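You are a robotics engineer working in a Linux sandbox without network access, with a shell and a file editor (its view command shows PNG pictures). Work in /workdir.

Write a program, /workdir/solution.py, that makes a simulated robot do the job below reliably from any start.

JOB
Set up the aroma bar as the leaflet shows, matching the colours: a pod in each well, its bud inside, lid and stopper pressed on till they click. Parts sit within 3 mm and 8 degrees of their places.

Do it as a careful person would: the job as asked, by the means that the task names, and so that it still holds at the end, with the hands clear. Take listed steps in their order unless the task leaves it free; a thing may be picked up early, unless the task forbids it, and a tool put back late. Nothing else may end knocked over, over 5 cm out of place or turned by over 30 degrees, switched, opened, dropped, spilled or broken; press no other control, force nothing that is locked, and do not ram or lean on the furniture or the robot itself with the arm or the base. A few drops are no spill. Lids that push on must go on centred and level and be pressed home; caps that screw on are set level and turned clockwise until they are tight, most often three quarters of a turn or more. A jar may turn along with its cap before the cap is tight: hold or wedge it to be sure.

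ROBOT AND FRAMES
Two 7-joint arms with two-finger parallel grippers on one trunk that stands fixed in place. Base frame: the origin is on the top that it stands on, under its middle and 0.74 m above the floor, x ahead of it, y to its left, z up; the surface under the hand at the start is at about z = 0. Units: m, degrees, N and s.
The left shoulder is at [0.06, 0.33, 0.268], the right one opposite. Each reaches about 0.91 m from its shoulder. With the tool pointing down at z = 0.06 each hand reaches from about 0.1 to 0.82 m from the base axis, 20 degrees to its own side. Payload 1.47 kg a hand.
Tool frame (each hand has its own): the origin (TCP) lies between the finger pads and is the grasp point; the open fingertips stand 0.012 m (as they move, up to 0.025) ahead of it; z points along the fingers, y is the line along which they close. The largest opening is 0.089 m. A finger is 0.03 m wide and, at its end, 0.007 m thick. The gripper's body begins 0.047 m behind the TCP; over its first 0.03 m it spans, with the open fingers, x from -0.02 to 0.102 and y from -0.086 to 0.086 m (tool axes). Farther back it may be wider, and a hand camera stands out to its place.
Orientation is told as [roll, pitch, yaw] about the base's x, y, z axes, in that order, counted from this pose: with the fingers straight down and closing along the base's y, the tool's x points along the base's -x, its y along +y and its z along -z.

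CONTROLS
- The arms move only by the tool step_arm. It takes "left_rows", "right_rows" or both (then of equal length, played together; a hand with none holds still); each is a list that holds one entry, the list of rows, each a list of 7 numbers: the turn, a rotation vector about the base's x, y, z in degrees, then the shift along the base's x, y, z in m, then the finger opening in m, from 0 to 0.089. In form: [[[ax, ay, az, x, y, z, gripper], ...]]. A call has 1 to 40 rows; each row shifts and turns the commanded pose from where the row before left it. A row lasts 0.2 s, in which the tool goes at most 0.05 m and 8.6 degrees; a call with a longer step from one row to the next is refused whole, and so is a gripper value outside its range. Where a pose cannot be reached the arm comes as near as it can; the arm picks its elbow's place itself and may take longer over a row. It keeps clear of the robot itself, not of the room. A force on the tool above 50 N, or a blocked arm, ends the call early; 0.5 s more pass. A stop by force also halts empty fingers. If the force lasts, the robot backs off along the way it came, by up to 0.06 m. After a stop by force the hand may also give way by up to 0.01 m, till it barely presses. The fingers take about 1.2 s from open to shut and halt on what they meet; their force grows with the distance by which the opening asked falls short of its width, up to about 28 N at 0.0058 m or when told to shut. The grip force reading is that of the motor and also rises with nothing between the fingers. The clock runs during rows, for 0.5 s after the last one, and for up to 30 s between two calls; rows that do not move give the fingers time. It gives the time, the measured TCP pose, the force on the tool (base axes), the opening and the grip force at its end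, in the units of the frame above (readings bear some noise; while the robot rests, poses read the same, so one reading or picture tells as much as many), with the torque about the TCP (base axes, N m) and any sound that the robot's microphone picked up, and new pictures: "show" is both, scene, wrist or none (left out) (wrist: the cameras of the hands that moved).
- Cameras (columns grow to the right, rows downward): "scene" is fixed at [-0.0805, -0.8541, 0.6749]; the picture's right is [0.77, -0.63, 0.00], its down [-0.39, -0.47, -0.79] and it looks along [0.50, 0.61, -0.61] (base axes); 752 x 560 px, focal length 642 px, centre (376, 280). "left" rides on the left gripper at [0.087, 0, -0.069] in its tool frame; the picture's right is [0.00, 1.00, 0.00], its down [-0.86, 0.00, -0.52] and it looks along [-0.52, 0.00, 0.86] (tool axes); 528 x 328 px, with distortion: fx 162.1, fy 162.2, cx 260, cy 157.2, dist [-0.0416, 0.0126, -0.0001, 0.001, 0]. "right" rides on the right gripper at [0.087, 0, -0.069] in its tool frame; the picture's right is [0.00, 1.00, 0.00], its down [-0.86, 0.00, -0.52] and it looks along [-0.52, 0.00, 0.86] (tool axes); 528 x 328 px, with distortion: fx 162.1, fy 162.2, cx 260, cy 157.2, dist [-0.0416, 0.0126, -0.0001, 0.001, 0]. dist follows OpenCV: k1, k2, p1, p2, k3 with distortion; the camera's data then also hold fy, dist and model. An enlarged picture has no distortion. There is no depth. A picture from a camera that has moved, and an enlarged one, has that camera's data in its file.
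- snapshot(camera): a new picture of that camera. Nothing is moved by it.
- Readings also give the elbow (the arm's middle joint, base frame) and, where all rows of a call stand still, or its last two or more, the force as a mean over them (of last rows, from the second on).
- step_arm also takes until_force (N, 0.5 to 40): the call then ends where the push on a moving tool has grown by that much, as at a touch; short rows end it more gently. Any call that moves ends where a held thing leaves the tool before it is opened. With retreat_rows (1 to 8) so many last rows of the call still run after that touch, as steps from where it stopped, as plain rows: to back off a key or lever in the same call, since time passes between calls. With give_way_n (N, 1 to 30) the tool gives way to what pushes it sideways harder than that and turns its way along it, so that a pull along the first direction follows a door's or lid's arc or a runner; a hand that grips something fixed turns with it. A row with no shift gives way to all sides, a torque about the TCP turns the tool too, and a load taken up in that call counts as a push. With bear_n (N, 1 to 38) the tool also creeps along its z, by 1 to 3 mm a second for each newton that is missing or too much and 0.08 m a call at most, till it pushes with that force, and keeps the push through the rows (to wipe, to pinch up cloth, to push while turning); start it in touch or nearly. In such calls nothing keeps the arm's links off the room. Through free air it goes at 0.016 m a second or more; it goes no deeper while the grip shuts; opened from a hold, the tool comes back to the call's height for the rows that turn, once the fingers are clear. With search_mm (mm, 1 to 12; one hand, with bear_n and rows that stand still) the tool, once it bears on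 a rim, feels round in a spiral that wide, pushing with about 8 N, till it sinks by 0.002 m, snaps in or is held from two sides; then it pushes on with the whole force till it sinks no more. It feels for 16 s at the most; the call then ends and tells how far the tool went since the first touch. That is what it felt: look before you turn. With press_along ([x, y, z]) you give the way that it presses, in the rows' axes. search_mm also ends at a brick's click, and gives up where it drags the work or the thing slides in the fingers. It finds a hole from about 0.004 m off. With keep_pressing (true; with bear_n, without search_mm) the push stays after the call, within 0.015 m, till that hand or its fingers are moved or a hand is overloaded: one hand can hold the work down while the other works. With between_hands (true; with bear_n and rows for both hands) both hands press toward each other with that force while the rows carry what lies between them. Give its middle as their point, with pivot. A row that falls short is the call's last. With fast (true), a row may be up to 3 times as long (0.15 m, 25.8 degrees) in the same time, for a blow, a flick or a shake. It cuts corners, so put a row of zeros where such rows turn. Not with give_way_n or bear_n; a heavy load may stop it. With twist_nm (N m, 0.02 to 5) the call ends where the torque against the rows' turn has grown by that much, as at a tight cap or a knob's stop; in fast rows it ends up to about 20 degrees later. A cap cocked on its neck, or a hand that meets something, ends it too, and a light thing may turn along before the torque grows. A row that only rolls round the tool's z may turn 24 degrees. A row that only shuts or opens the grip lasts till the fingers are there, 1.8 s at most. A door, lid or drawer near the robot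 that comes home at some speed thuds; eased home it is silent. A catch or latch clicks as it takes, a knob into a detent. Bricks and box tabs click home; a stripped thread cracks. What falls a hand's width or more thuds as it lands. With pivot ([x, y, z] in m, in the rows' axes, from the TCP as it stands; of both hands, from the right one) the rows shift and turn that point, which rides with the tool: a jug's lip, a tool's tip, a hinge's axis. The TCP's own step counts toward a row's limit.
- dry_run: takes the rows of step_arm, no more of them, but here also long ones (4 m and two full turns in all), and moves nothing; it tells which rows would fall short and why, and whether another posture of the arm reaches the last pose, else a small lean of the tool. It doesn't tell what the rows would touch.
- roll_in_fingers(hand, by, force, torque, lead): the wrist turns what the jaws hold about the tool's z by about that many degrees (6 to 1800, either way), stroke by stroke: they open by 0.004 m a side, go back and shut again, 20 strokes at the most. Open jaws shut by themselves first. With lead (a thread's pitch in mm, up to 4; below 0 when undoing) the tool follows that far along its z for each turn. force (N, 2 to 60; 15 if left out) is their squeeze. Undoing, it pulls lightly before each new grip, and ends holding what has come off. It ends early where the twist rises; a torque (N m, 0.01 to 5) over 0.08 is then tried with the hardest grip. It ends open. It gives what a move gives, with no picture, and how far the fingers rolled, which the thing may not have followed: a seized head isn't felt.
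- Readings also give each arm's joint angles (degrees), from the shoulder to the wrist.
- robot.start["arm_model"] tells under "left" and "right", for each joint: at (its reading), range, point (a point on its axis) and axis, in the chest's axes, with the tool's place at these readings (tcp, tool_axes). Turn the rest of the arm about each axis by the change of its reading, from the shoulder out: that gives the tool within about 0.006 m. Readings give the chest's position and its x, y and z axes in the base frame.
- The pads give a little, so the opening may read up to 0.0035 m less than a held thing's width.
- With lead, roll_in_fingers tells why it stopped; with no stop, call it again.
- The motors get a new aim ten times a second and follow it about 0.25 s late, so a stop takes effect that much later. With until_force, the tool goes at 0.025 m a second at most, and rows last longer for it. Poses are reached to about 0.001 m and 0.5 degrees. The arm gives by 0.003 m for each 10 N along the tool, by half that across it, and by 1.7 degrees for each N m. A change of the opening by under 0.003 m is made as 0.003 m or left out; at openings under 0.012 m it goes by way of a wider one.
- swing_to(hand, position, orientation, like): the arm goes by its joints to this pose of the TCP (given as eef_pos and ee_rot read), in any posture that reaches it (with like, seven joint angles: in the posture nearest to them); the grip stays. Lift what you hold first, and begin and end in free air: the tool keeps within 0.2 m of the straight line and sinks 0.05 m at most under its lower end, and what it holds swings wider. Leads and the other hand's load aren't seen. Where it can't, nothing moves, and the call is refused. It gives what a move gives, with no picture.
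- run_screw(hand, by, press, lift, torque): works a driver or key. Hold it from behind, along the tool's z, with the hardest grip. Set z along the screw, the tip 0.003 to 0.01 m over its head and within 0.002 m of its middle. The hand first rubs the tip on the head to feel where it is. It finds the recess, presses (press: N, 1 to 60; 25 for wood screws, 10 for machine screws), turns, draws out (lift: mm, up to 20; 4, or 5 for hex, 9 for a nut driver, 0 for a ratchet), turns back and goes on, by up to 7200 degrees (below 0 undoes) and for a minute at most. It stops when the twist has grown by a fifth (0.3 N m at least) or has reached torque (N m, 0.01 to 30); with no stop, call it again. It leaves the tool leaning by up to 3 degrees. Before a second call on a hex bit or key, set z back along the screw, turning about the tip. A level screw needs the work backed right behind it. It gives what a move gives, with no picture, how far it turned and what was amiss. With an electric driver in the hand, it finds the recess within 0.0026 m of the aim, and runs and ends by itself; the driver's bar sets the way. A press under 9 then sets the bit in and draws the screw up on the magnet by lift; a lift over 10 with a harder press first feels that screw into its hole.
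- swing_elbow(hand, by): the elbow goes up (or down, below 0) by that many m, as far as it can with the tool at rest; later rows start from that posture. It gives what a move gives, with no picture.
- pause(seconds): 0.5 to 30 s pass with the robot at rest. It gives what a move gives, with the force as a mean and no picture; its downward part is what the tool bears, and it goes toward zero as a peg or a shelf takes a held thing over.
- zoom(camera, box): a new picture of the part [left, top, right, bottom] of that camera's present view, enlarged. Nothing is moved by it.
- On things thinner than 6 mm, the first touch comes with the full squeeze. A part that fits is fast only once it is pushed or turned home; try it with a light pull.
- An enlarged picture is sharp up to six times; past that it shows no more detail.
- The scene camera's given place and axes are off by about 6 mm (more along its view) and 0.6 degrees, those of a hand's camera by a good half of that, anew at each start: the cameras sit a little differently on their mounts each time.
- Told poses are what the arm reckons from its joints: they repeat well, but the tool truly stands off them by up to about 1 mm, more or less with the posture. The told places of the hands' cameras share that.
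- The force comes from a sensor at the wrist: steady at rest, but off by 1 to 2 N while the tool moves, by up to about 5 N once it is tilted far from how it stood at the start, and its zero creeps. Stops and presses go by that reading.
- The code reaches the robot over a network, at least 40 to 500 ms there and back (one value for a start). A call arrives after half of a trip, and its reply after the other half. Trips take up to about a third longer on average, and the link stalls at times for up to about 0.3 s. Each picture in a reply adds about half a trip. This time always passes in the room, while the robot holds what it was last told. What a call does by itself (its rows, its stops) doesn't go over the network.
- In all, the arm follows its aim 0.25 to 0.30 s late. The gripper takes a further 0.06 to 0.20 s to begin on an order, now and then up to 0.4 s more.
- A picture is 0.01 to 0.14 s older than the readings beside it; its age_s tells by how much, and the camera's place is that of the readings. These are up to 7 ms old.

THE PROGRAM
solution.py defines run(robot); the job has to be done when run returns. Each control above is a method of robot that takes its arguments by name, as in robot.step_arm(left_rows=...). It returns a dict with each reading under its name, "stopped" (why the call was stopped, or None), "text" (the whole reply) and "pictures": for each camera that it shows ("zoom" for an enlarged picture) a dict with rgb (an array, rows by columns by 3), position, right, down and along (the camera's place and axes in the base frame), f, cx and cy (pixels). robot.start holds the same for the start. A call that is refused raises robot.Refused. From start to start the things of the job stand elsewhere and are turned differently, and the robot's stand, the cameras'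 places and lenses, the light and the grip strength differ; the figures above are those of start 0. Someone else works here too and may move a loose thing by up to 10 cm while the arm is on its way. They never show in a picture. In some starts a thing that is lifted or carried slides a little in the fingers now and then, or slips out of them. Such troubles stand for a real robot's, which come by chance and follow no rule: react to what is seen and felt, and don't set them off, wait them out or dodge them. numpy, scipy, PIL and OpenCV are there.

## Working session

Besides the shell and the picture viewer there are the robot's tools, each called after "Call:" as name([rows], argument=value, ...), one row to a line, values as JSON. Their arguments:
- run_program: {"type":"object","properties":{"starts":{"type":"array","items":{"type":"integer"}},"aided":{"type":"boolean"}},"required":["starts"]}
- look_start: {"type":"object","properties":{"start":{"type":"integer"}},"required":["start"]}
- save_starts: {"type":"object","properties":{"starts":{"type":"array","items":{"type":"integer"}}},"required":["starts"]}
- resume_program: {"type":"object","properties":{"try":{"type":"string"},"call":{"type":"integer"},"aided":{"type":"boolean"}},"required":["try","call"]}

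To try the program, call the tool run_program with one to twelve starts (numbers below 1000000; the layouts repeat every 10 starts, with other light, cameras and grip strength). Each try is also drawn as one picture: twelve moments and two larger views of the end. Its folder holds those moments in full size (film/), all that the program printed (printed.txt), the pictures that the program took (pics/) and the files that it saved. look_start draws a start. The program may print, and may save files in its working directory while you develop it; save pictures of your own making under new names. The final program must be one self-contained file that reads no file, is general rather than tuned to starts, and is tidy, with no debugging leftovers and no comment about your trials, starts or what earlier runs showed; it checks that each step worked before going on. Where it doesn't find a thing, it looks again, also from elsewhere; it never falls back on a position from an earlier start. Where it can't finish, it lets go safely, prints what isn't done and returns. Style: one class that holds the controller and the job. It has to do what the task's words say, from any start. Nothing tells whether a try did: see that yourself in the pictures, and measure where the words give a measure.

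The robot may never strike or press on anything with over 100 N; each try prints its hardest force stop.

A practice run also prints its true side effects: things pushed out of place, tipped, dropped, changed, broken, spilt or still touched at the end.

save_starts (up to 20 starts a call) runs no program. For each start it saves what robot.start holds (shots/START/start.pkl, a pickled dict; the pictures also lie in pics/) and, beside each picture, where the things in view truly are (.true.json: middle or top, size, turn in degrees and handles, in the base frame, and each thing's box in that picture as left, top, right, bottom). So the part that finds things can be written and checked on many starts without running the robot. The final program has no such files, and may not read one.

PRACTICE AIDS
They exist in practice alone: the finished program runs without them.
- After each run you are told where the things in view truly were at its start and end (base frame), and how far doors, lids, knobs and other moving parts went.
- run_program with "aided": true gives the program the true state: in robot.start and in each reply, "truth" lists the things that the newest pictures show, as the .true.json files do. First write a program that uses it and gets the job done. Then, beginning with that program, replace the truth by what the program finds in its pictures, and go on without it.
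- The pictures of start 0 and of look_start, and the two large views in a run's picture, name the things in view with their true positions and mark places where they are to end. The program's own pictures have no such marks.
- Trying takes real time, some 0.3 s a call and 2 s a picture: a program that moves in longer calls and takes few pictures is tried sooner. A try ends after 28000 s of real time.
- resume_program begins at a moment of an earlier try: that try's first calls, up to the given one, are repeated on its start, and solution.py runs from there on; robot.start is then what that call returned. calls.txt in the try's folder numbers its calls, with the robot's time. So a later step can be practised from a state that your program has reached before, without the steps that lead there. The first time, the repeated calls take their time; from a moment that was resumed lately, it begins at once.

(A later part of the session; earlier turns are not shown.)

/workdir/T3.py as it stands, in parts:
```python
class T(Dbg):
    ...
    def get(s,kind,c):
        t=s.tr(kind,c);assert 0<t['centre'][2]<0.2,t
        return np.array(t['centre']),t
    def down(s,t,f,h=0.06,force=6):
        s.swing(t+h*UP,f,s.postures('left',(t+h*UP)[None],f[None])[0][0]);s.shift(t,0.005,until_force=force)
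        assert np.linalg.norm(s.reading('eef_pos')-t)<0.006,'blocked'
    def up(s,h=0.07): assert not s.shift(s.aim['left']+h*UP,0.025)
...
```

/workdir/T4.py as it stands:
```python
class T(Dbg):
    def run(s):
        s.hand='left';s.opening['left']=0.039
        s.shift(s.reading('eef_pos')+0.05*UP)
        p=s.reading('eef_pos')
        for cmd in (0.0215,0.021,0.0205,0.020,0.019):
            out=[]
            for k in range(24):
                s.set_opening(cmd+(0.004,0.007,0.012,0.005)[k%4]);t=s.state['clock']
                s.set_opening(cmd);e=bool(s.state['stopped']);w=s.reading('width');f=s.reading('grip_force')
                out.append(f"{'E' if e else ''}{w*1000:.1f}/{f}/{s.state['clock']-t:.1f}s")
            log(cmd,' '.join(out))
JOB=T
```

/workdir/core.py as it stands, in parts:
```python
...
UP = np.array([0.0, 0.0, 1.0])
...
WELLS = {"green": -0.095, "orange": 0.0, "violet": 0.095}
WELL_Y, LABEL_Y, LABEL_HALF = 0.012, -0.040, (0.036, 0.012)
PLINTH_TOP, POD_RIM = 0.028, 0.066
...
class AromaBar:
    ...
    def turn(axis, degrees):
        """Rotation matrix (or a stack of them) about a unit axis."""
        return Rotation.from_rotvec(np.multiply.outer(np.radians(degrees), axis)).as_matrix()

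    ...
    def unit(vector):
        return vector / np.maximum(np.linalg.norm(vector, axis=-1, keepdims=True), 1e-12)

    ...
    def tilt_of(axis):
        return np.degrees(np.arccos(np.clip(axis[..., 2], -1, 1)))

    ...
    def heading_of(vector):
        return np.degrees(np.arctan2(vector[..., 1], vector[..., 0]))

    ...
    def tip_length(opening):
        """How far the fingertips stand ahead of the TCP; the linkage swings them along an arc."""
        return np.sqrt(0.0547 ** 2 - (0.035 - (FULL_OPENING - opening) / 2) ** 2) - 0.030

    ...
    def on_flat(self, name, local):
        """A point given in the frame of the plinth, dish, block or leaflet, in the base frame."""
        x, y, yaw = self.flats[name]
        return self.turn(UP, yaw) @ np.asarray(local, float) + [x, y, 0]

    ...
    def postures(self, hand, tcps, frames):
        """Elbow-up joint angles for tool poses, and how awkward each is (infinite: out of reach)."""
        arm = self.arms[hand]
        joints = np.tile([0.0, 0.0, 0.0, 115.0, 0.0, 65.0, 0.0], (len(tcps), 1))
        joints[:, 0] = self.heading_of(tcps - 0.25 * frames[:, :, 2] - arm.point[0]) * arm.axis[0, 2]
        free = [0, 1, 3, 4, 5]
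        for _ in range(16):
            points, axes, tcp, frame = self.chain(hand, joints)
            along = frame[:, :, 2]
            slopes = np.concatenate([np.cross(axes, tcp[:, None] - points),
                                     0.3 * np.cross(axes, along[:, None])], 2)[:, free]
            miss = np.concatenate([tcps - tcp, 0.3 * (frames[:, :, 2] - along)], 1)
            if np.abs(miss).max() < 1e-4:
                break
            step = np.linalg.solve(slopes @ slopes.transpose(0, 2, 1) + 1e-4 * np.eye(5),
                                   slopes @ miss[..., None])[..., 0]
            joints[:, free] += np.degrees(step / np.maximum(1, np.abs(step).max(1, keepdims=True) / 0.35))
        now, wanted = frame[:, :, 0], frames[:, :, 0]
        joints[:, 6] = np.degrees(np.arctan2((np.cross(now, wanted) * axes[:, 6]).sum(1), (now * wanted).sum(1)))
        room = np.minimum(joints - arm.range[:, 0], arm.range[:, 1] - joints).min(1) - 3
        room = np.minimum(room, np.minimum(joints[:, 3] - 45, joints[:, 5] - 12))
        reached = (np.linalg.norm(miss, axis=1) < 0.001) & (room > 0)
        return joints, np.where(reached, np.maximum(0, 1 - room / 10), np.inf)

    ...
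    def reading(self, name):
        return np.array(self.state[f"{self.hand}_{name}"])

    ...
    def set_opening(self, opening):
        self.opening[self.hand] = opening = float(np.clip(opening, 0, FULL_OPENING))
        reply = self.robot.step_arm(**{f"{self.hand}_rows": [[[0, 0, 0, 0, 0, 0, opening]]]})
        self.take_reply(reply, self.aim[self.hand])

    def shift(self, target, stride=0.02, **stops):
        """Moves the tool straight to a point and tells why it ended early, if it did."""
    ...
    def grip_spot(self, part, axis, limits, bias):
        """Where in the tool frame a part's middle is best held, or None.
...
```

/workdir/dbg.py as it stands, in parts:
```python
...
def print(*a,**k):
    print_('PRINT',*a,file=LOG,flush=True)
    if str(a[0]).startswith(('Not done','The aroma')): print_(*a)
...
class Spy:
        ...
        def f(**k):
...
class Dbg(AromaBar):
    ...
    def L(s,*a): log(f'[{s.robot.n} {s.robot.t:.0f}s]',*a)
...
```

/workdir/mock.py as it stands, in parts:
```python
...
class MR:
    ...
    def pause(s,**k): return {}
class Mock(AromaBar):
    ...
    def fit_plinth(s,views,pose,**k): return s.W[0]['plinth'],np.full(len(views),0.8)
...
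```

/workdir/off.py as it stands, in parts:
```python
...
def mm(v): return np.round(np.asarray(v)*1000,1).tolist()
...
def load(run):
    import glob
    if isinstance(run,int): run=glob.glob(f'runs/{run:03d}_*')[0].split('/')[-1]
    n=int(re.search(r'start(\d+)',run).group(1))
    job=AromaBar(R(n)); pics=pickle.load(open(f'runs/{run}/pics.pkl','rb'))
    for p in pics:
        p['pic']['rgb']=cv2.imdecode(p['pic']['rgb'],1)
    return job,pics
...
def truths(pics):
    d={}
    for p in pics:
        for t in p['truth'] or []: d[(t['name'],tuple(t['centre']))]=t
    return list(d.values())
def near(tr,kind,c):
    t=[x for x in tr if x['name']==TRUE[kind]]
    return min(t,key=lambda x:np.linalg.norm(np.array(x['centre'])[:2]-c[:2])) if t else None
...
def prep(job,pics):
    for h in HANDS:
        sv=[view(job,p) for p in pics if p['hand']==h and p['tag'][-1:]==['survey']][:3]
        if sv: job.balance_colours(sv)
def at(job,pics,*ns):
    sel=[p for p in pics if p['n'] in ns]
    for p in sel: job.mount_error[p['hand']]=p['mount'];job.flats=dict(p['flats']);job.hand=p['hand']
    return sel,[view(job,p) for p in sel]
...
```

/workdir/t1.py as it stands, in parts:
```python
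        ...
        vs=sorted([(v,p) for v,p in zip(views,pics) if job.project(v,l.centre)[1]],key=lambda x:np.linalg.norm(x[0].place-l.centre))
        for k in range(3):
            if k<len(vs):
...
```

```bash
cd /workdir && grep -E "plinth \[|calib" runs/035_start68/log.txt | cut -c1-120 | sed -n '1,34p'; cat > t_rel.py <<'E'
from off import *
import glob
for r in sorted(glob.glob('runs/035_*')):
    pics=pickle.load(open(r+'/pics.pkl','rb'));out=[]
    for c in WELLS:
        sel=[p for p in pics if p['tag'][:1]==[f'install:{c} bud'] and p['held'] and p['tag'][-1]=='track_plinth']
        p=sel[-1];tcp,fr=p['tool'];b=near(p['truth'],'bud',tcp);pod=near(p['truth'],'pod',tcp)
        q=[x for x in pics if x['n']>p['n']][0];e=near(q['truth'],'bud',tcp)
        out.append(f"{p['hand'][0]} rel {np.round(mm(fr.T@(np.array(b['centre'])-pod['centre']))[:2])} end {np.round(mm(fr.T@(np.array(e['centre'])-pod['centre'])))}")
    print(r[-2:],' | '.join(out))
E
python3 t_rel.py
```

```text
[47 80s]   plinth [252.3, -114.0] 306.68 [0.92 0.91 0.89 0.89] ([0.253, -0.114, 0.014], -54.0)
[47 80s] calib right [0.0, 1.9, -4.0] [-0.05 -0.18 -0.04]
[62 118s]   plinth [254.7, -113.4] 305.99 [0.52] ([0.253, -0.114, 0.014], -54.0)
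[64 119s]   plinth [254.7, -113.7] 305.82 [0.49] ([0.253, -0.114, 0.014], -54.0)
[74 132s]   plinth [255.5, -113.5] 305.81 [0.5] ([0.253, -0.114, 0.014], -54.0)
[83 144s]   plinth [254.8, -113.0] 305.89 [0.47] ([0.253, -0.114, 0.014], -54.0)
[92 155s]   plinth [255.3, -112.9] 305.74 [0.49] ([0.253, -0.114, 0.014], -54.0)
[101 166s]   plinth [255.0, -113.1] 305.83 [0.48] ([0.253, -0.114, 0.014], -54.0)
[110 178s]   plinth [255.3, -113.3] 305.8 [0.49] ([0.253, -0.114, 0.014], -54.0)
[120 190s]   plinth [255.0, -113.5] 305.85 [0.49] ([0.253, -0.114, 0.014], -54.0)
[129 202s]   plinth [255.4, -113.5] 305.73 [0.49] ([0.253, -0.114, 0.014], -54.0)
[138 213s]   plinth [255.1, -113.4] 305.76 [0.5] ([0.253, -0.114, 0.014], -54.0)
[152 231s]   plinth [254.0, -114.1] 306.44 [0.66] ([0.253, -0.114, 0.014], -54.0)
[160 243s]   plinth [254.3, -114.8] 306.31 [0.55] ([0.253, -0.114, 0.014], -54.0)
[175 262s]   plinth [253.8, -114.5] 306.48 [0.67] ([0.253, -0.114, 0.014], -54.0)
[183 275s]   plinth [253.7, -115.2] 306.79 [0.5] ([0.253, -0.114, 0.014], -54.0)
[214 326s]   plinth [252.8, -114.4] 306.58 [0.44] ([0.253, -0.114, 0.014], -54.0)
[247 382s]   plinth [251.4, -114.9] 306.96 [0.41] ([0.253, -0.114, 0.014], -54.0)
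[249 387s]   plinth [252.1, -113.6] 306.69 [0.89] ([0.253, -0.114, 0.014], -54.0)
[251 390s]   plinth [251.6, -114.5] 306.59 [0.93] ([0.253, -0.114, 0.014], -54.0)
[281 441s]   plinth [252.2, -114.3] 306.0 [0.96 0.97 0.97 0.97] ([0.253, -0.114, 0.014], -54.0)
[281 441s] calib left [-4.5, -2.7, -5.1] [0.13 0.51 0.19]
[306 484s]   plinth [252.1, -114.2] 305.94 [0.96] ([0.253, -0.114, 0.014], -54.0)
[309 492s]   plinth [252.2, -114.4] 305.95 [0.97] ([0.253, -0.114, 0.014], -54.0)
[335 533s]   plinth [252.4, -114.1] 305.99 [0.96] ([0.253, -0.114, 0.014], -54.0)
[338 541s]   plinth [252.3, -114.3] 305.96 [0.96] ([0.253, -0.114, 0.014], -54.0)
[346 550s]   plinth [252.3, -114.0] 306.08 [0.96] ([0.253, -0.114, 0.014], -54.0)
[435 687s]   plinth [252.1, -114.0] 306.07 [0.97] ([0.253, -0.114, 0.014], -54.0)
[561 891s]   plinth [252.0, -114.1] 306.03 [0.68] ([0.253, -0.114, 0.014], -54.0)
[564 899s]   plinth [252.1, -114.2] 306.13 [0.56] ([0.253, -0.114, 0.014], -54.0)
[604 969s]   plinth [253.2, -114.3] 306.73 [0.81] ([0.253, -0.114, 0.014], -54.0)
[642 1030s]   plinth [252.6, -114.7] 306.78 [0.62] ([0.253, -0.114, 0.014], -54.0)
[682 1093s]   plinth [251.3, -114.4] 306.62 [0.92] ([0.253, -0.114, 0.014], -54.0)
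[719 1148s]   plinth [252.8, -113.6] 306.35 [0.92] ([0.253, -0.114, 0.014], -54.0)
61 l rel [ 6. -0.] end [ 2.  0. -2.] | l rel [0. 1.] end [ 1.  8. -3.] | l rel [ 1. -1.] end [-1. -6. -2.]
62 r rel [ 1. -2.] end [ 3. -5. -2.] | r rel [ 0. -1.] end [ 1. -6. -2.] | r rel [ 1. -1.] end [-1. -3. -2.]
63 r rel [-4.  0.] end [-0. -1. -2.] | r rel [-2. -1.] end [ 6.  5. -2.] | r rel [1. 1.] end [ 1.  1. -2.]
64 r rel [-4. -1.] end [ 3. -3. -3.] | r rel [1. 1.] end [ 0. -2. -2.] | r rel [1. 1.] end [ 0. -5. -2.]
65 l rel [ 2. -0.] end [ 1.  2. -2.] | l rel [ 0. -1.] end [-0.  8. -3.] | l rel [ 2. -0.] end [ 0.  5. -2.]
66 r rel [1. 0.] end [ 0. -3. -2.] | r rel [-0. -0.] end [-0. -0. -2.] | r rel [ 2. -0.] end [ 2.  8. -2.]
67 l rel [-1. -1.] end [ 1. -2. -2.] | l rel [-1.  0.] end [ 1.  4. -2.] | l rel [-0.  0.] end [ 0.  8. -3.]
68 l rel [-0. -1.] end [ 2.  2. -1.] | l rel [-0. -1.] end [ -6.   6. -11.] | l rel [1. 0.] end [ 2.  2. -2.]
69 r rel [ 2. -1.] end [-1. -4. -2.] | r rel [0. 0.] end [-3. -3. -2.] | r rel [-1. -0.] end [-1. -4. -2.]
90 r rel [0. 1.] end [-1. -4. -2.] | r rel [0. 0.] end [-2.  1. -2.] | r rel [1. 2.] end [ 1.  2. -2.]
```

```bash
cd /workdir && cat > t_tp.py <<'E'
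from off import *
import glob
rows=[];cal=[]
for r in sorted(glob.glob('runs/035_*')):
    job,pics=load(r.split('/')[-1]);prep(job,pics)
    t=near(truths(pics),'plinth',np.zeros(2));ref=np.array([*t['centre'][:2],t['yaw']])
    def well(pose,c): return job.turn(UP,pose[2])[:2,:2]@[WELLS[c],WELL_Y]+pose[:2]
    first=[p for p in pics if p['tag'] and p['tag'][0].startswith('install')][0]['flats']['plinth']
    cal.append([np.linalg.norm(well(first,c)-well(ref,c))*1000 for c in WELLS]+[(first[2]-ref[2]+180)%360-180])
    for p in pics:
        if p['tag'][-1:]==['track_plinth']:
            _,vs=at(job,pics,p['n']);old=job.flats['plinth'];pose,(sh,)=job.fit_plinth(vs,old);c=p['tag'][0].split(':')[1].split()[0]
            d=job.on_flat('plinth',[0,LABEL_Y,PLINTH_TOP])-vs[0].place
            rows.append((job.tilt_of(-job.unit(d)),job.tilt_of(-p['tool'][1][:,2]),sh,*[np.linalg.norm(well(x,c)-well(ref,c))*1000 for x in (pose,old,first)]))
print(np.round(cal,1).tolist());rows=np.array(rows)
for name,col,bins in (('obl',0,(0,20,30,40,50,60,90)),('tilt',1,(-1,5,15,25,50)),('share',2,(0,0.3,0.5,0.7,0.85,1))):
    for a,b in zip(bins,bins[1:]):
        s=rows[(rows[:,col]>a)&(rows[:,col]<=b)]
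        if len(s): print(name,a,b,len(s),'rms new/old/first',np.sqrt((s[:,3:]**2).mean(0)).round(2),'max',s[:,3:].max(0).round(1))
E
export OMP_NUM_THREADS=1 OPENBLAS_NUM_THREADS=1; python3 t_tp.py; grep -c " lower " runs/035_*/log.txt | tr '\n' ' '
```

```text
[[1.8, 1.2, 0.6, 0.4], [1.0, 1.0, 1.0, 0.0], [0.6, 0.7, 1.2, -0.3], [1.0, 0.9, 0.9, 0.1], [0.8, 0.8, 0.9, -0.1], [0.3, 0.7, 1.4, -0.4], [0.4, 0.4, 0.5, -0.0], [1.7, 0.8, 0.8, 0.7], [0.9, 0.5, 1.6, -0.7], [1.2, 0.4, 0.4, -0.5]]
obl 0 20 34 rms new/old/first [0.87 1.02 0.85] max [1.6 2.5 1.7]
obl 20 30 35 rms new/old/first [0.92 0.97 0.85] max [1.7 1.9 1.8]
obl 30 40 34 rms new/old/first [1.01 1.07 0.99] max [2.1 1.9 1.8]
obl 40 50 39 rms new/old/first [1.17 1.03 1.05] max [2.3 1.8 1.8]
obl 50 60 17 rms new/old/first [1.02 1.15 1.15] max [1.9 2.5 1.7]
obl 60 90 11 rms new/old/first [2.41 2.13 1.67] max [3.  2.5 1.7]
tilt -1 5 121 rms new/old/first [0.97 1.   0.94] max [2.3 2.5 1.7]
tilt 5 15 20 rms new/old/first [1.12 1.08 1.05] max [1.9 1.8 1.8]
tilt 15 25 17 rms new/old/first [1.01 1.23 1.06] max [1.6 1.8 1.8]
tilt 25 50 12 rms new/old/first [2.37 2.06 1.63] max [3.  2.5 1.7]
share 0 0.3 1 rms new/old/first [1.91 1.49 1.77] max [1.9 1.5 1.8]
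share 0.3 0.5 22 rms new/old/first [1.77 1.56 1.28] max [3.  2.4 1.8]
share 0.5 0.7 38 rms new/old/first [1.25 1.21 1.07] max [2.8 2.5 1.7]
share 0.7 0.85 22 rms new/old/first [1.02 1.09 1.04] max [2.1 1.9 1.7]
share 0.85 1 87 rms new/old/first [0.89 0.97 0.92] max [1.9 2.5 1.8]
runs/035_start61/log.txt:9 runs/035_start62/log.txt:9 runs/035_start63/log.txt:9 runs/035_start64/log.txt:9 runs/035_start65/log.txt:10 runs/035_start66/log.txt:9 runs/035_start67/log.txt:9 runs/035_start68/log.txt:19 runs/035_start69/log.txt:9 runs/035_start90/log.txt:11 
```

```bash
cd /workdir && cat T3.py; python3 off.py 035_start68 343 430 3 0.8; sed -n '346,362p;420,429p' runs/035_start68/calls.txt | cut -c1-150
```

```text
class T(Dbg):
    def rows(s,poses):
        p,fr=s.aim['left'],s.tool_pose('left')[1];rows=[]
        for t,f in poses:
            rows.append([*np.degrees(Rotation.from_matrix(f@fr.T).as_rotvec()),*(t-p),s.opening['left']]);p,fr=t,f
        e=s.take_reply(s.robot.step_arm(left_rows=[np.array(rows).tolist()],until_force=12),p);assert not e,e
    def get(s,kind,c):
        t=s.tr(kind,c);assert 0<t['centre'][2]<0.2,t
        return np.array(t['centre']),t
    def down(s,t,f,h=0.06,force=6):
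        s.swing(t+h*UP,f,s.postures('left',(t+h*UP)[None],f[None])[0][0]);s.shift(t,0.005,until_force=force)
        assert np.linalg.norm(s.reading('eef_pos')-t)<0.006,'blocked'
    def up(s,h=0.07): assert not s.shift(s.aim['left']+h*UP,0.025)
    def run(s):
        s.hand='left';P=np.array([.45,.27,.024]);F=s.tool_frame;rng=np.random.default_rng(int(abs(s.joints('right').sum())*10))
        s.shift(np.r_[s.aim['left'][:2],0.3]);s.travel(np.array([.42,.1,.25]),F(180));s.robot.snapshot(camera='left')
        c,_=s.get('pod',np.array([.483,.161]));h=0.018*UP
        spare=[s.get('bud',np.array([.46,y])) for y in (-.154,-.097,-.04)];b,bt=spare.pop()
        s.down(c+h,F(180));s.set_opening(.045);s.up();s.down(P+h,F(180));s.set_opening(.08);s.up()
        for it in range(36):
            v=['A0','B10','B20','C10','C20','E10'][it%6];a=int(v[1:]);yaw=(bt['yaw']-90)%180+90
            spot=np.array([0,0,.0177]) if v!='E10' else np.array([-0.0035,0,.0205])
            f=F(yaw,10*(v=='E10'));s.set_opening(.04);s.down(b-f@spot,f,0.07);s.set_opening(.021);ev=s.state['stopped'] or s.reading('grip_force')>4
            s.robot.pause(seconds=1.0);gf=[s.robot.pause(seconds=.5)['left_grip_force'] for _ in range(3)]
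            for o in (.02,.019):
                if max(gf)<0.4: s.set_opening(.026);s.set_opening(o);gf=[s.robot.pause(seconds=.5)['left_grip_force'] for _ in range(3)]
            s.up(0.09)
            f=F(rng.uniform(120,220))@s.turn([1,0,0] if v[0]=='C' else [0,1,0],a);t=P+0.08*UP;s.swing(t,f,s.postures('left',t[None],f[None])[0][0]);s.robot.snapshot(camera='left')
            c,_=s.get('pod',P);b,bt=s.get('bud',t);off=b-t;assert np.linalg.norm(off)<0.03,'lost'
            tips=np.array([(x,y,s.tip_length(.03)) for x in (-.015,.015) for y in (-.022,.022)])@f.T
            goal=np.r_[c[:2]+rng.normal(0,.001,2),.048+.0015+off[2]-tips[:,2].min()]-(v[0]=='C')*0.008*f[:,2]*[1,1,0]
            w=s.reading('width');s.down(goal-off,f,0.01,3)
            s.set_opening(.03);s.up(0.06)
            b,bt=s.get('bud',c);c,_=s.get('pod',P);s.L('DROP',v,'z',b[2],bt['tilt'],mm(b-c)[:2],'gf',gf,w,s.opening['left'],'from',mm(goal[2]),'EV'*bool(ev))
            if b[2]<0.02: continue
            f=F(90,-55);spot=np.array([0,0,.0215])-0.008*f[2];s.set_opening(.08);s.down(c-f@spot,f,0.06);s.set_opening(.045);s.up(0.015)
            ax=f.T@UP;out=s.unit(F(90,35)@ax*[1,1,0]);pod=s.parts[0]
            at=lambda p,d,e=0.004:(P*[1,1,0]+d*out+(s.rest_height(pod,F(90,p)@ax)+e)*UP-F(90,p)@spot,F(90,p))
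            s.rows([at(p,d,0.012) for p,d in zip(np.linspace(-48,25,12),np.linspace(0,0.09,12))]+[at(p,0.09) for p in np.linspace(28,64,10)]+[at(64,d,e) for d,e in zip(np.linspace(0.085,0.03,6),np.linspace(.004,.02,6))])
            s.rows([at(p,0.01,0.025) for p in np.linspace(57,-55,15)])
            s.down(P-f@spot,f,0.02);s.set_opening(.08);s.up()
            t=P+0.08*out+0.13*UP;s.travel(t,F(180));s.robot.snapshot(camera='left');b,bt=s.get('bud',P)
            assert np.linalg.norm((b-P)[:2])>0.03,('still inside',bt)
            if not (b[2]<0.012 and 0.06<np.linalg.norm((b-P)[:2])<0.25): b,bt=spare.pop()
JOB=T
346 550.7 s zoom
347 552.2 s swing_to
348 554.1 s step_arm
349 556.6 s step_arm
350 558.7 s step_arm
351 560.3 s step_arm
352 562.7 s pause
353 564.1 s pause
354 565.5 s pause
355 566.9 s pause
356 568.2 s step_arm
357 569.5 s step_arm
358 571.9 s pause
359 573.2 s pause
360 574.6 s pause
361 576.0 s pause
362 577.3 s step_arm
420 668.4 s pause
421 669.7 s pause
422 671.0 s step_arm
423 672.3 s step_arm
424 674.7 s pause
425 676.1 s pause
426 677.5 s pause
427 678.8 s pause
428 680.2 s step_arm
429 680.6 s zoom
```

View /workdir/v/o.png

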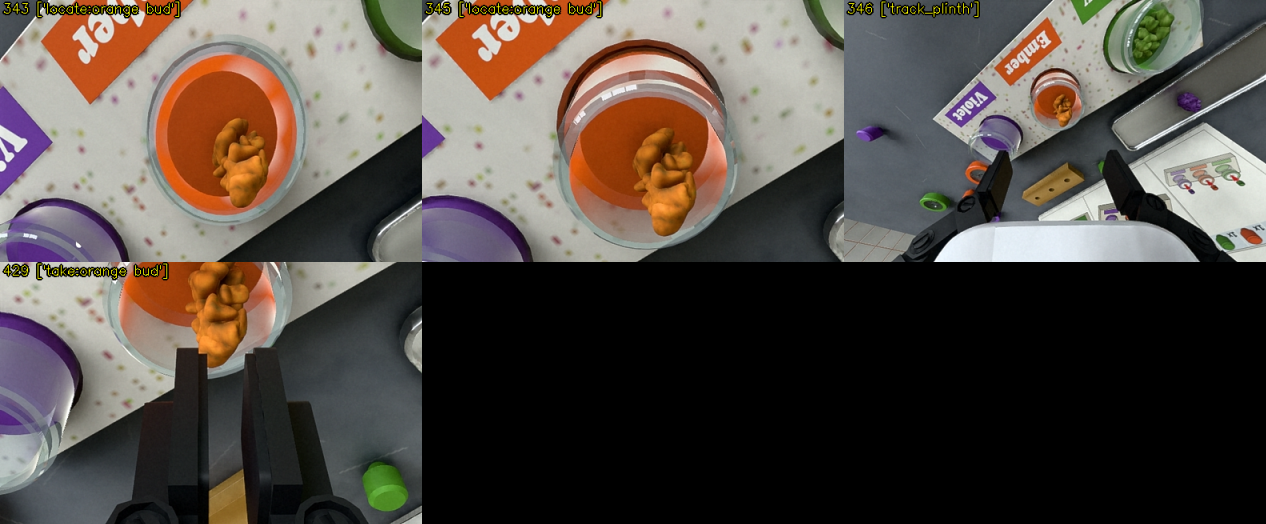

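```bash
cd /workdir && python3 - <<'E'
s=open('T3.py').read()
s=s.replace("range(36)","range(22)")
s=s.replace("v=['A0','B10','B20','C10','C20','E10'][it%6];a=int(v[1:])","v=['B45','B35','B40'][it%3];a=int(v[1:])")
s=s.replace("spot=np.array([0,0,.0177]) if v!='E10' else np.array([-0.0035,0,.0205])\n            f=F(yaw,10*(v=='E10'))","f=F(yaw,-38);spot=s.grip_spot(s.parts[3],f.T@F(yaw)[:,0],[(f[2],0.0075)],0)")
s=s.replace("f=F(rng.uniform(120,220))","f=F(rng.uniform(70,110))")
s=s.replace("rng.normal(0,.001,2)","rng.normal(0,.002,2)")
s=s.replace("            if b[2]<0.02: continue\n","""            if b[2]<0.02: continue
            for k in range(5):
                if b[2]<0.0295: break
                d=s.unit((b-c+rng.normal(0,.001,3))*[1,1,0]);f=F((s.heading_of(d))%180+90);s.set_opening(0.0)
                t=np.r_[c[:2],.048+.0008+s.tip_length(0)]
                s.down(t+0.034*d,f,0.02,3);e1=s.shift(t-0.003*d,0.003,until_force=3);p1=s.reading('eef_pos')-t;s.up(0.03);s.robot.snapshot(camera='left')
                b,bt=s.get('bud',c);c,_=s.get('pod',P);s.L(' SWEEP',k,'z',b[2],bt['tilt'],mm(b-c)[:2],bool(e1),mm(p1))
                if b[2]<0.0295: break
                s.down(t-0.004*d+0.008*UP,f,0.01,3);e1=s.shift(t-0.004*d-0.008*UP,0.001,until_force=2);p1=s.reading('eef_pos')-t;s.up(0.04);s.robot.snapshot(camera='left')
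                b,bt=s.get('bud',c);c,_=s.get('pod',P);s.L(' DIP',k,'z',b[2],bt['tilt'],mm(b-c)[:2],bool(e1),mm(p1))
""")
open('T4.py','w').write(s)
E
cat core.py dbg.py T4.py > solution.py; python3 -c "import solution"; export OMP_NUM_THREADS=1 OPENBLAS_NUM_THREADS=1; (python3 mock.py "range(100,140)" > m2.txt 2>&1 &)
```

```text
(no output)
```

Call:
run_program(starts=[10,30,40,60], aided=true)

```text
start 10: the program ran to its end; ended at 142 s after 76 calls; force stops 0; side effects: aroma pod purple is still touched; picture: runs/036_start10/film.png
truly, at the start (base frame, m): aroma plinth middle [0.259, -0.128, 0.014], turned -50.0 degrees; aroma pod middle [0.189, 0.075, 0.024], turned -90.0 degrees; sample bud middle [0.463, -0.155, 0.014], turned -7.0 degrees; aroma pod middle [0.579, 0.162, 0.024], turned 42.0 degrees; sample bud middle [0.457, -0.041, 0.014], turned 5.0 degrees; aroma pod middle [0.483, 0.161, 0.024], turned 82.0 degrees; sample bud middle [0.46, -0.097, 0.014], turned 17.0 degrees; pod lid middle [0.259, -0.542, 0.007], turned 14.0 degrees; pod stopper middle [0.28, -0.424, 0.011], turned 68.0 degrees; pod lid middle [0.322, -0.348, 0.007], turned 71.0 degrees; pod stopper middle [0.483, -0.553, 0.011], turned 145.0 degrees; pod lid middle [0.449, -0.453, 0.007], turned -104.0 degrees; pod stopper middle [0.446, -0.235, 0.011], turned 177.0 degrees; stopper block middle [0.455, -0.315, 0.008], turned -90.0 degrees; sample dish middle [0.459, -0.098, 0.006], turned -87.0 degrees; leaflet middle [0.641, -0.158, 0.133], turned -93.0 degrees
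truly, at the end (base frame, m): aroma plinth middle [0.259, -0.128, 0.014], turned -50.0 degrees; aroma pod middle [0.189, 0.075, 0.024], turned -90.0 degrees; sample bud middle [0.463, -0.155, 0.014], turned -7.0 degrees; aroma pod middle [0.579, 0.162, 0.024], turned 42.0 degrees; sample bud middle [0.447, 0.386, 0.01], turned -86.0 degrees; aroma pod middle [0.45, 0.269, 0.024], turned 81.0 degrees; sample bud middle [0.46, -0.097, 0.014], turned 17.0 degrees; pod lid middle [0.259, -0.542, 0.007], turned 14.0 degrees; pod stopper middle [0.28, -0.424, 0.011], turned 68.0 degrees; pod lid middle [0.322, -0.348, 0.007], turned 71.0 degrees; pod stopper middle [0.483, -0.553, 0.011], turned 145.0 degrees; pod lid middle [0.449, -0.453, 0.007], turned -104.0 degrees; pod stopper middle [0.446, -0.235, 0.011], turned 177.0 degrees; flower tin middle [0.67, 0.31, 0.023], turned -125.0 degrees; flower tin middle [0.69, 0.21, 0.023], turned -118.0 degrees; stopper block middle [0.455, -0.315, 0.008], turned -90.0 degrees
ABORT AssertionError('blocked')

start 30: the program ran to its end; ended at 26 s after 14 calls; force stops 0; side effects: none; picture: runs/036_start30/film.png
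truly, at the start (base frame, m): aroma plinth middle [0.259, -0.128, 0.014], turned -50.0 degrees; aroma pod middle [0.189, 0.075, 0.024], turned -90.0 degrees; sample bud middle [0.463, -0.155, 0.014], turned -7.0 degrees; aroma pod middle [0.579, 0.162, 0.024], turned 42.0 degrees; sample bud middle [0.457, -0.041, 0.014], turned 5.0 degrees; aroma pod middle [0.483, 0.161, 0.024], turned 82.0 degrees; sample bud middle [0.46, -0.097, 0.014], turned 17.0 degrees; pod lid middle [0.259, -0.542, 0.007], turned 14.0 degrees; pod stopper middle [0.28, -0.424, 0.011], turned 68.0 degrees; pod lid middle [0.322, -0.348, 0.007], turned 71.0 degrees; pod stopper middle [0.483, -0.553, 0.011], turned 145.0 degrees; pod lid middle [0.449, -0.453, 0.007], turned -104.0 degrees; pod stopper middle [0.446, -0.235, 0.011], turned 177.0 degrees; stopper block middle [0.455, -0.315, 0.008], turned -90.0 degrees; sample dish middle [0.459, -0.098, 0.006], turned -87.0 degrees; leaflet middle [0.641, -0.158, 0.133], turned -93.0 degrees
truly, at the end (base frame, m): aroma plinth middle [0.259, -0.128, 0.014], turned -50.0 degrees; aroma pod middle [0.189, 0.075, 0.024], turned -90.0 degrees; sample bud middle [0.463, -0.155, 0.014], turned -7.0 degrees; aroma pod middle [0.579, 0.162, 0.024], turned 42.0 degrees; sample bud middle [0.457, -0.041, 0.014], turned 5.0 degrees; aroma pod middle [0.451, 0.27, 0.024], turned 82.0 degrees; sample bud middle [0.46, -0.097, 0.014], turned 17.0 degrees; pod lid middle [0.259, -0.542, 0.007], turned 14.0 degrees; pod stopper middle [0.28, -0.424, 0.011], turned 68.0 degrees; pod lid middle [0.322, -0.348, 0.007], turned 71.0 degrees; pod stopper middle [0.483, -0.553, 0.011], turned 145.0 degrees; pod lid middle [0.449, -0.453, 0.007], turned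 -104.0 degrees; pod stopper middle [0.446, -0.235, 0.011], turned 177.0 degrees; sample dish middle [0.459, -0.098, 0.006], turned -87.0 degrees; leaflet middle [0.646, -0.158, 0.133], turned -94.0 degrees; stopper block middle [0.455, -0.315, 0.008], turned -90.0 degrees
ABORT AssertionError('blocked')

start 40: the program ran to its end; ended at 31 s after 14 calls; force stops 0; side effects: none; picture: runs/036_start40/film.png
truly, at the start (base frame, m): aroma plinth middle [0.259, -0.128, 0.014], turned -50.0 degrees; aroma pod middle [0.189, 0.075, 0.024], turned -90.0 degrees; sample bud middle [0.463, -0.155, 0.014], turned -7.0 degrees; aroma pod middle [0.579, 0.162, 0.024], turned 42.0 degrees; sample bud middle [0.457, -0.041, 0.014], turned 5.0 degrees; aroma pod middle [0.483, 0.161, 0.024], turned 82.0 degrees; sample bud middle [0.46, -0.097, 0.014], turned 17.0 degrees; pod lid middle [0.259, -0.542, 0.007], turned 14.0 degrees; pod stopper middle [0.28, -0.424, 0.011], turned 68.0 degrees; pod lid middle [0.322, -0.348, 0.007], turned 71.0 degrees; pod stopper middle [0.483, -0.553, 0.011], turned 145.0 degrees; pod lid middle [0.449, -0.453, 0.007], turned -104.0 degrees; pod stopper middle [0.446, -0.235, 0.011], turned 177.0 degrees; stopper block middle [0.455, -0.315, 0.008], turned -90.0 degrees; sample dish middle [0.459, -0.098, 0.006], turned -87.0 degrees; leaflet middle [0.641, -0.158, 0.133], turned -93.0 degrees
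truly, at the end (base frame, m): aroma plinth middle [0.259, -0.128, 0.014], turned -50.0 degrees; aroma pod middle [0.189, 0.075, 0.024], turned -90.0 degrees; sample bud middle [0.463, -0.155, 0.014], turned -7.0 degrees; aroma pod middle [0.579, 0.162, 0.024], turned 42.0 degrees; sample bud middle [0.457, -0.041, 0.014], turned 5.0 degrees; aroma pod middle [0.45, 0.269, 0.024], turned 82.0 degrees; sample bud middle [0.46, -0.097, 0.014], turned 17.0 degrees; pod lid middle [0.259, -0.542, 0.007], turned 14.0 degrees; pod stopper middle [0.28, -0.424, 0.011], turned 68.0 degrees; pod lid middle [0.322, -0.348, 0.007], turned 71.0 degrees; pod stopper middle [0.483, -0.553, 0.011], turned 145.0 degrees; pod lid middle [0.449, -0.453, 0.007], turned -104.0 degrees; pod stopper middle [0.446, -0.235, 0.011], turned 177.0 degrees; sample dish middle [0.459, -0.098, 0.006], turned -87.0 degrees; leaflet middle [0.66, -0.161, 0.133], turned -96.0 degrees; stopper block middle [0.455, -0.315, 0.008], turned -90.0 degrees
ABORT AssertionError('blocked')

start 60: the program ran to its end; ended at 30 s after 14 calls; force stops 0; side effects: none; picture: runs/036_start60/film.png
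truly, at the start (base frame, m): aroma plinth middle [0.259, -0.128, 0.014], turned -50.0 degrees; aroma pod middle [0.189, 0.075, 0.024], turned -90.0 degrees; sample bud middle [0.463, -0.154, 0.014], turned -7.0 degrees; aroma pod middle [0.579, 0.163, 0.024], turned 42.0 degrees; sample bud middle [0.457, -0.04, 0.014], turned 5.0 degrees; aroma pod middle [0.483, 0.161, 0.024], turned 82.0 degrees; sample bud middle [0.46, -0.097, 0.014], turned 17.0 degrees; pod lid middle [0.259, -0.542, 0.007], turned 14.0 degrees; pod stopper middle [0.28, -0.424, 0.011], turned 68.0 degrees; pod lid middle [0.322, -0.348, 0.007], turned 71.0 degrees; pod stopper middle [0.483, -0.553, 0.011], turned 145.0 degrees; pod lid middle [0.449, -0.453, 0.007], turned -104.0 degrees; pod stopper middle [0.446, -0.234, 0.011], turned 177.0 degrees; stopper block middle [0.455, -0.315, 0.008], turned -90.0 degrees; leaflet middle [0.641, -0.158, 0.133], turned -93.0 degrees; sample dish middle [0.459, -0.097, 0.006], turned -87.0 degrees
truly, at the end (base frame, m): aroma plinth middle [0.259, -0.128, 0.014], turned -50.0 degrees; aroma pod middle [0.189, 0.075, 0.024], turned -90.0 degrees; sample bud middle [0.463, -0.154, 0.014], turned -7.0 degrees; aroma pod middle [0.579, 0.163, 0.024], turned 42.0 degrees; sample bud middle [0.457, -0.04, 0.014], turned 5.0 degrees; aroma pod middle [0.45, 0.27, 0.024], turned 82.0 degrees; sample bud middle [0.46, -0.097, 0.014], turned 17.0 degrees; pod lid middle [0.259, -0.542, 0.007], turned 14.0 degrees; pod stopper middle [0.28, -0.424, 0.011], turned 68.0 degrees; pod lid middle [0.322, -0.348, 0.007], turned 71.0 degrees; pod stopper middle [0.483, -0.553, 0.011], turned 145.0 degrees; pod lid middle [0.449, -0.453, 0.007], turned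 -104.0 degrees; pod stopper middle [0.446, -0.234, 0.011], turned 177.0 degrees; sample dish middle [0.459, -0.097, 0.006], turned -87.0 degrees; leaflet middle [0.645, -0.158, 0.133], turned -94.0 degrees; stopper block middle [0.455, -0.315, 0.008], turned -90.0 degrees
ABORT AssertionError('blocked')
```

```bash
cd /workdir && cut -c1-170 runs/036_start10/log.txt | head -24; tail -4 runs/036_start10/calls.txt
```

```text
[26 49s] DROP B45 z 0.034 123 [-5.0, 5.0] gf [1.4, 1.3, 1.9] 0.0212 0.03 from 68.4 
[32 60s]  SWEEP 0 z 0.034 124 [-5.0, 5.0] True [-21.3, 17.6, 0.0]
[37 67s]  DIP 0 z 0.034 129 [-7.0, 3.0] True [3.7, -3.0, -1.5]
[43 74s]  SWEEP 1 z 0.034 130 [-7.0, 1.0] True [-24.5, 13.4, -0.1]
[48 82s]  DIP 1 z 0.034 130 [-8.0, 1.0] True [3.9, -1.9, -4.1]
[54 89s]  SWEEP 2 z 0.03 153 [-4.0, 1.0] True [-26.7, 2.3, 0.2]
[59 97s]  DIP 2 z 0.029 156 [-4.0, 1.0] True [4.6, -0.6, -7.4]
Traceback (most recent call last):
  File "solution.py", line 1636, in run
    try: job.run()
         ~~~~~~~^^
  File "solution.py", line 1663, in run
    f=F(yaw,-38);spot=s.grip_spot(s.parts[3],f.T@F(yaw)[:,0],[(f[2],0.0075)],0);s.set_opening(.04);s.down(b-f@spot,f,0.07);s.set_opening(.021);ev=s.state['stopped'] or s.
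                                                                                                   ~~~~~~^^^^^^^^^^^^^^^^^
  File "solution.py", line 1653, in down
    assert np.linalg.norm(s.reading('eef_pos')-t)<0.006,'blocked'
           ^^^^^^^^^^^^^^^^^^^^^^^^^^^^^^^^^^^^^^^^^^^^
AssertionError: blocked

73 134.5 s snapshot
74 137.0 s step_arm
75 138.8 s swing_to
76 142.3 s step_arm
```

```bash
cd /workdir && python3 - <<'E'
s=open('T4.py').read()
s=s.replace("            v=['B45'","""            s.set_opening(.04);f=F((bt['yaw']-90)%180+90);s.down(b+.0177*UP,f,0.07);s.set_opening(.021);s.robot.pause(seconds=1.5)
            if max(s.robot.pause(seconds=.5)['left_grip_force'] for _ in range(3))<0.4: s.set_opening(.026);s.set_opening(.02);s.robot.pause(seconds=1.5)
            s.up(0.09);Q=np.array([.33,.27,.011]);s.down(Q+.0177*UP,F(90),0.07);s.set_opening(.04);s.up(0.05);s.robot.snapshot(camera='left');b,bt=s.get('bud',Q)
            v=['B45'""")
s=s.replace("yaw=(bt['yaw']-90)%180+90\n","yaw=bt['yaw']%180\n")
s=s.replace(".048+.0008+",".048+.0017+").replace("0.003,until_force=3)","0.003,until_force=4)").replace("0.001,until_force=2)","0.001,until_force=3)")
s=s.replace("p1=s.reading('eef_pos')-t;","p1=s.reading('eef_pos')-t;F1=s.reading('wrist_force');").replace("bool(e1),mm(p1))","bool(e1),mm(p1),(F1-s.reading('wrist_force')).round(1),mm(c-P))")
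s=s.replace("range(22)","range(16)").replace("for k in range(5)","for k in range(3)")
open('T4.py','w').write(s)
E
cat core.py dbg.py T4.py > solution.py; python3 -c "import solution"; cut -c1-330 m2.txt
```

```text
100: ok n=410 cpu=33 
101: ok n=526 cpu=67 noway right [50.6, -120.0, 98.5] -> [-71.7, -120.0, 98.5]
102: ok n=332 cpu=25 
103: ok n=465 cpu=49 
104: ok n=264 cpu=28 
105: ok n=299 cpu=39 noway right [43.7, -131.6, 93.1] -> [-46.6, -142.1, 90.5]
106: ok n=397 cpu=33 
```

Call:
run_program(starts=[10,30,40], aided=true)

```text
start 10: the program ran to its end; ended at 351 s after 188 calls; force stops 0; side effects: none; picture: runs/037_start10/film.png
truly, at the start (base frame, m): aroma plinth middle [0.259, -0.128, 0.014], turned -50.0 degrees; aroma pod middle [0.189, 0.075, 0.024], turned -90.0 degrees; sample bud middle [0.463, -0.155, 0.014], turned -7.0 degrees; aroma pod middle [0.579, 0.162, 0.024], turned 42.0 degrees; sample bud middle [0.457, -0.041, 0.014], turned 5.0 degrees; aroma pod middle [0.483, 0.161, 0.024], turned 82.0 degrees; sample bud middle [0.46, -0.097, 0.014], turned 17.0 degrees; pod lid middle [0.259, -0.542, 0.007], turned 14.0 degrees; pod stopper middle [0.28, -0.424, 0.011], turned 68.0 degrees; pod lid middle [0.322, -0.348, 0.007], turned 71.0 degrees; pod stopper middle [0.483, -0.553, 0.011], turned 145.0 degrees; pod lid middle [0.449, -0.453, 0.007], turned -104.0 degrees; pod stopper middle [0.446, -0.235, 0.011], turned 177.0 degrees; stopper block middle [0.455, -0.315, 0.008], turned -90.0 degrees; sample dish middle [0.459, -0.098, 0.006], turned -87.0 degrees; leaflet middle [0.641, -0.158, 0.133], turned -93.0 degrees
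truly, at the end (base frame, m): aroma plinth middle [0.259, -0.128, 0.014], turned -50.0 degrees; aroma pod middle [0.189, 0.075, 0.024], turned -90.0 degrees; sample bud middle [0.463, -0.155, 0.014], turned -7.0 degrees; aroma pod middle [0.579, 0.162, 0.024], turned 42.0 degrees; sample bud middle [0.477, 0.318, 0.026], turned -88.0 degrees; aroma pod middle [0.472, 0.317, 0.024], turned 131.0 degrees; sample bud middle [0.46, -0.097, 0.014], turned 17.0 degrees; pod lid middle [0.259, -0.542, 0.007], turned 14.0 degrees; pod stopper middle [0.28, -0.424, 0.011], turned 68.0 degrees; pod lid middle [0.322, -0.348, 0.007], turned 71.0 degrees; pod stopper middle [0.483, -0.553, 0.011], turned 145.0 degrees; pod lid middle [0.449, -0.453, 0.007], turned -104.0 degrees; pod stopper middle [0.446, -0.235, 0.011], turned 177.0 degrees; flower tin middle [0.67, 0.31, 0.023], turned -125.0 degrees; flower tin middle [0.69, 0.21, 0.023], turned -118.0 degrees; stopper block middle [0.455, -0.315, 0.008], turned -90.0 degrees
ABORT AssertionError('stopped in row 11 (left hand): the held thing left the tool; the commanded pose is n

start 30: the program ran to its end; ended at 760 s after 441 calls; force stops 0; side effects: aroma pod purple is still touched; picture: runs/037_start30/film.png
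truly, at the start (base frame, m): aroma plinth middle [0.259, -0.128, 0.014], turned -50.0 degrees; aroma pod middle [0.189, 0.075, 0.024], turned -90.0 degrees; sample bud middle [0.463, -0.155, 0.014], turned -7.0 degrees; aroma pod middle [0.579, 0.162, 0.024], turned 42.0 degrees; sample bud middle [0.457, -0.041, 0.014], turned 5.0 degrees; aroma pod middle [0.483, 0.161, 0.024], turned 82.0 degrees; sample bud middle [0.46, -0.097, 0.014], turned 17.0 degrees; pod lid middle [0.259, -0.542, 0.007], turned 14.0 degrees; pod stopper middle [0.28, -0.424, 0.011], turned 68.0 degrees; pod lid middle [0.322, -0.348, 0.007], turned 71.0 degrees; pod stopper middle [0.483, -0.553, 0.011], turned 145.0 degrees; pod lid middle [0.449, -0.453, 0.007], turned -104.0 degrees; pod stopper middle [0.446, -0.235, 0.011], turned 177.0 degrees; stopper block middle [0.455, -0.315, 0.008], turned -90.0 degrees; sample dish middle [0.459, -0.098, 0.006], turned -87.0 degrees; leaflet middle [0.641, -0.158, 0.133], turned -93.0 degrees
truly, at the end (base frame, m): aroma plinth middle [0.259, -0.128, 0.014], turned -50.0 degrees; aroma pod middle [0.189, 0.075, 0.024], turned -90.0 degrees; sample bud middle [0.463, -0.155, 0.014], turned -7.0 degrees; aroma pod middle [0.579, 0.162, 0.024], turned 42.0 degrees; sample bud middle [0.471, 0.427, 0.01], turned 21.0 degrees; aroma pod middle [0.45, 0.362, 0.03], turned -29.0 degrees; sample bud middle [0.46, -0.097, 0.014], turned 17.0 degrees; pod lid middle [0.259, -0.542, 0.007], turned 14.0 degrees; pod stopper middle [0.28, -0.424, 0.011], turned 68.0 degrees; pod lid middle [0.322, -0.348, 0.007], turned 71.0 degrees; pod stopper middle [0.483, -0.553, 0.011], turned 145.0 degrees; pod lid middle [0.449, -0.453, 0.007], turned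 -104.0 degrees; pod stopper middle [0.446, -0.235, 0.011], turned 177.0 degrees; flower tin middle [0.67, 0.31, 0.023], turned -125.0 degrees; flower tin middle [0.69, 0.21, 0.023], turned -118.0 degrees; stopper block middle [0.455, -0.315, 0.008], turned -90.0 degrees
ABORT AssertionError("stopped in row 18 (left hand): the force on the tool changed by as much as was asked

start 40: the program ran to its end; ended at 99 s after 53 calls; force stops 0; side effects: aroma pod purple is still touched; picture: runs/037_start40/film.png
truly, at the start (base frame, m): aroma plinth middle [0.259, -0.128, 0.014], turned -50.0 degrees; aroma pod middle [0.189, 0.075, 0.024], turned -90.0 degrees; sample bud middle [0.463, -0.155, 0.014], turned -7.0 degrees; aroma pod middle [0.579, 0.162, 0.024], turned 42.0 degrees; sample bud middle [0.457, -0.041, 0.014], turned 5.0 degrees; aroma pod middle [0.483, 0.161, 0.024], turned 82.0 degrees; sample bud middle [0.46, -0.097, 0.014], turned 17.0 degrees; pod lid middle [0.259, -0.542, 0.007], turned 14.0 degrees; pod stopper middle [0.28, -0.424, 0.011], turned 68.0 degrees; pod lid middle [0.322, -0.348, 0.007], turned 71.0 degrees; pod stopper middle [0.483, -0.553, 0.011], turned 145.0 degrees; pod lid middle [0.449, -0.453, 0.007], turned -104.0 degrees; pod stopper middle [0.446, -0.235, 0.011], turned 177.0 degrees; stopper block middle [0.455, -0.315, 0.008], turned -90.0 degrees; sample dish middle [0.459, -0.098, 0.006], turned -87.0 degrees; leaflet middle [0.641, -0.158, 0.133], turned -93.0 degrees
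truly, at the end (base frame, m): aroma plinth middle [0.259, -0.128, 0.014], turned -50.0 degrees; aroma pod middle [0.189, 0.075, 0.024], turned -90.0 degrees; sample bud middle [0.463, -0.155, 0.014], turned -7.0 degrees; aroma pod middle [0.579, 0.162, 0.024], turned 42.0 degrees; sample bud middle [0.48, 0.165, 0.041], turned 19.0 degrees; aroma pod middle [0.482, 0.16, 0.039], turned 76.0 degrees; sample bud middle [0.46, -0.097, 0.014], turned 17.0 degrees; pod lid middle [0.259, -0.542, 0.007], turned 14.0 degrees; pod stopper middle [0.28, -0.424, 0.011], turned 68.0 degrees; pod lid middle [0.322, -0.348, 0.007], turned 71.0 degrees; pod stopper middle [0.483, -0.553, 0.011], turned 145.0 degrees; pod lid middle [0.449, -0.453, 0.007], turned -104.0 degrees; pod stopper middle [0.446, -0.235, 0.011], turned 177.0 degrees; flower tin middle [0.69, 0.21, 0.023], turned -118.0 degrees; sample dish middle [0.459, -0.098, 0.006], turned -87.0 degrees; flower tin middle [0.67, 0.31, 0.023], turned -125.0 degrees
ABORT Refused('row 1 steps farther than a row can; nothing moved')
```

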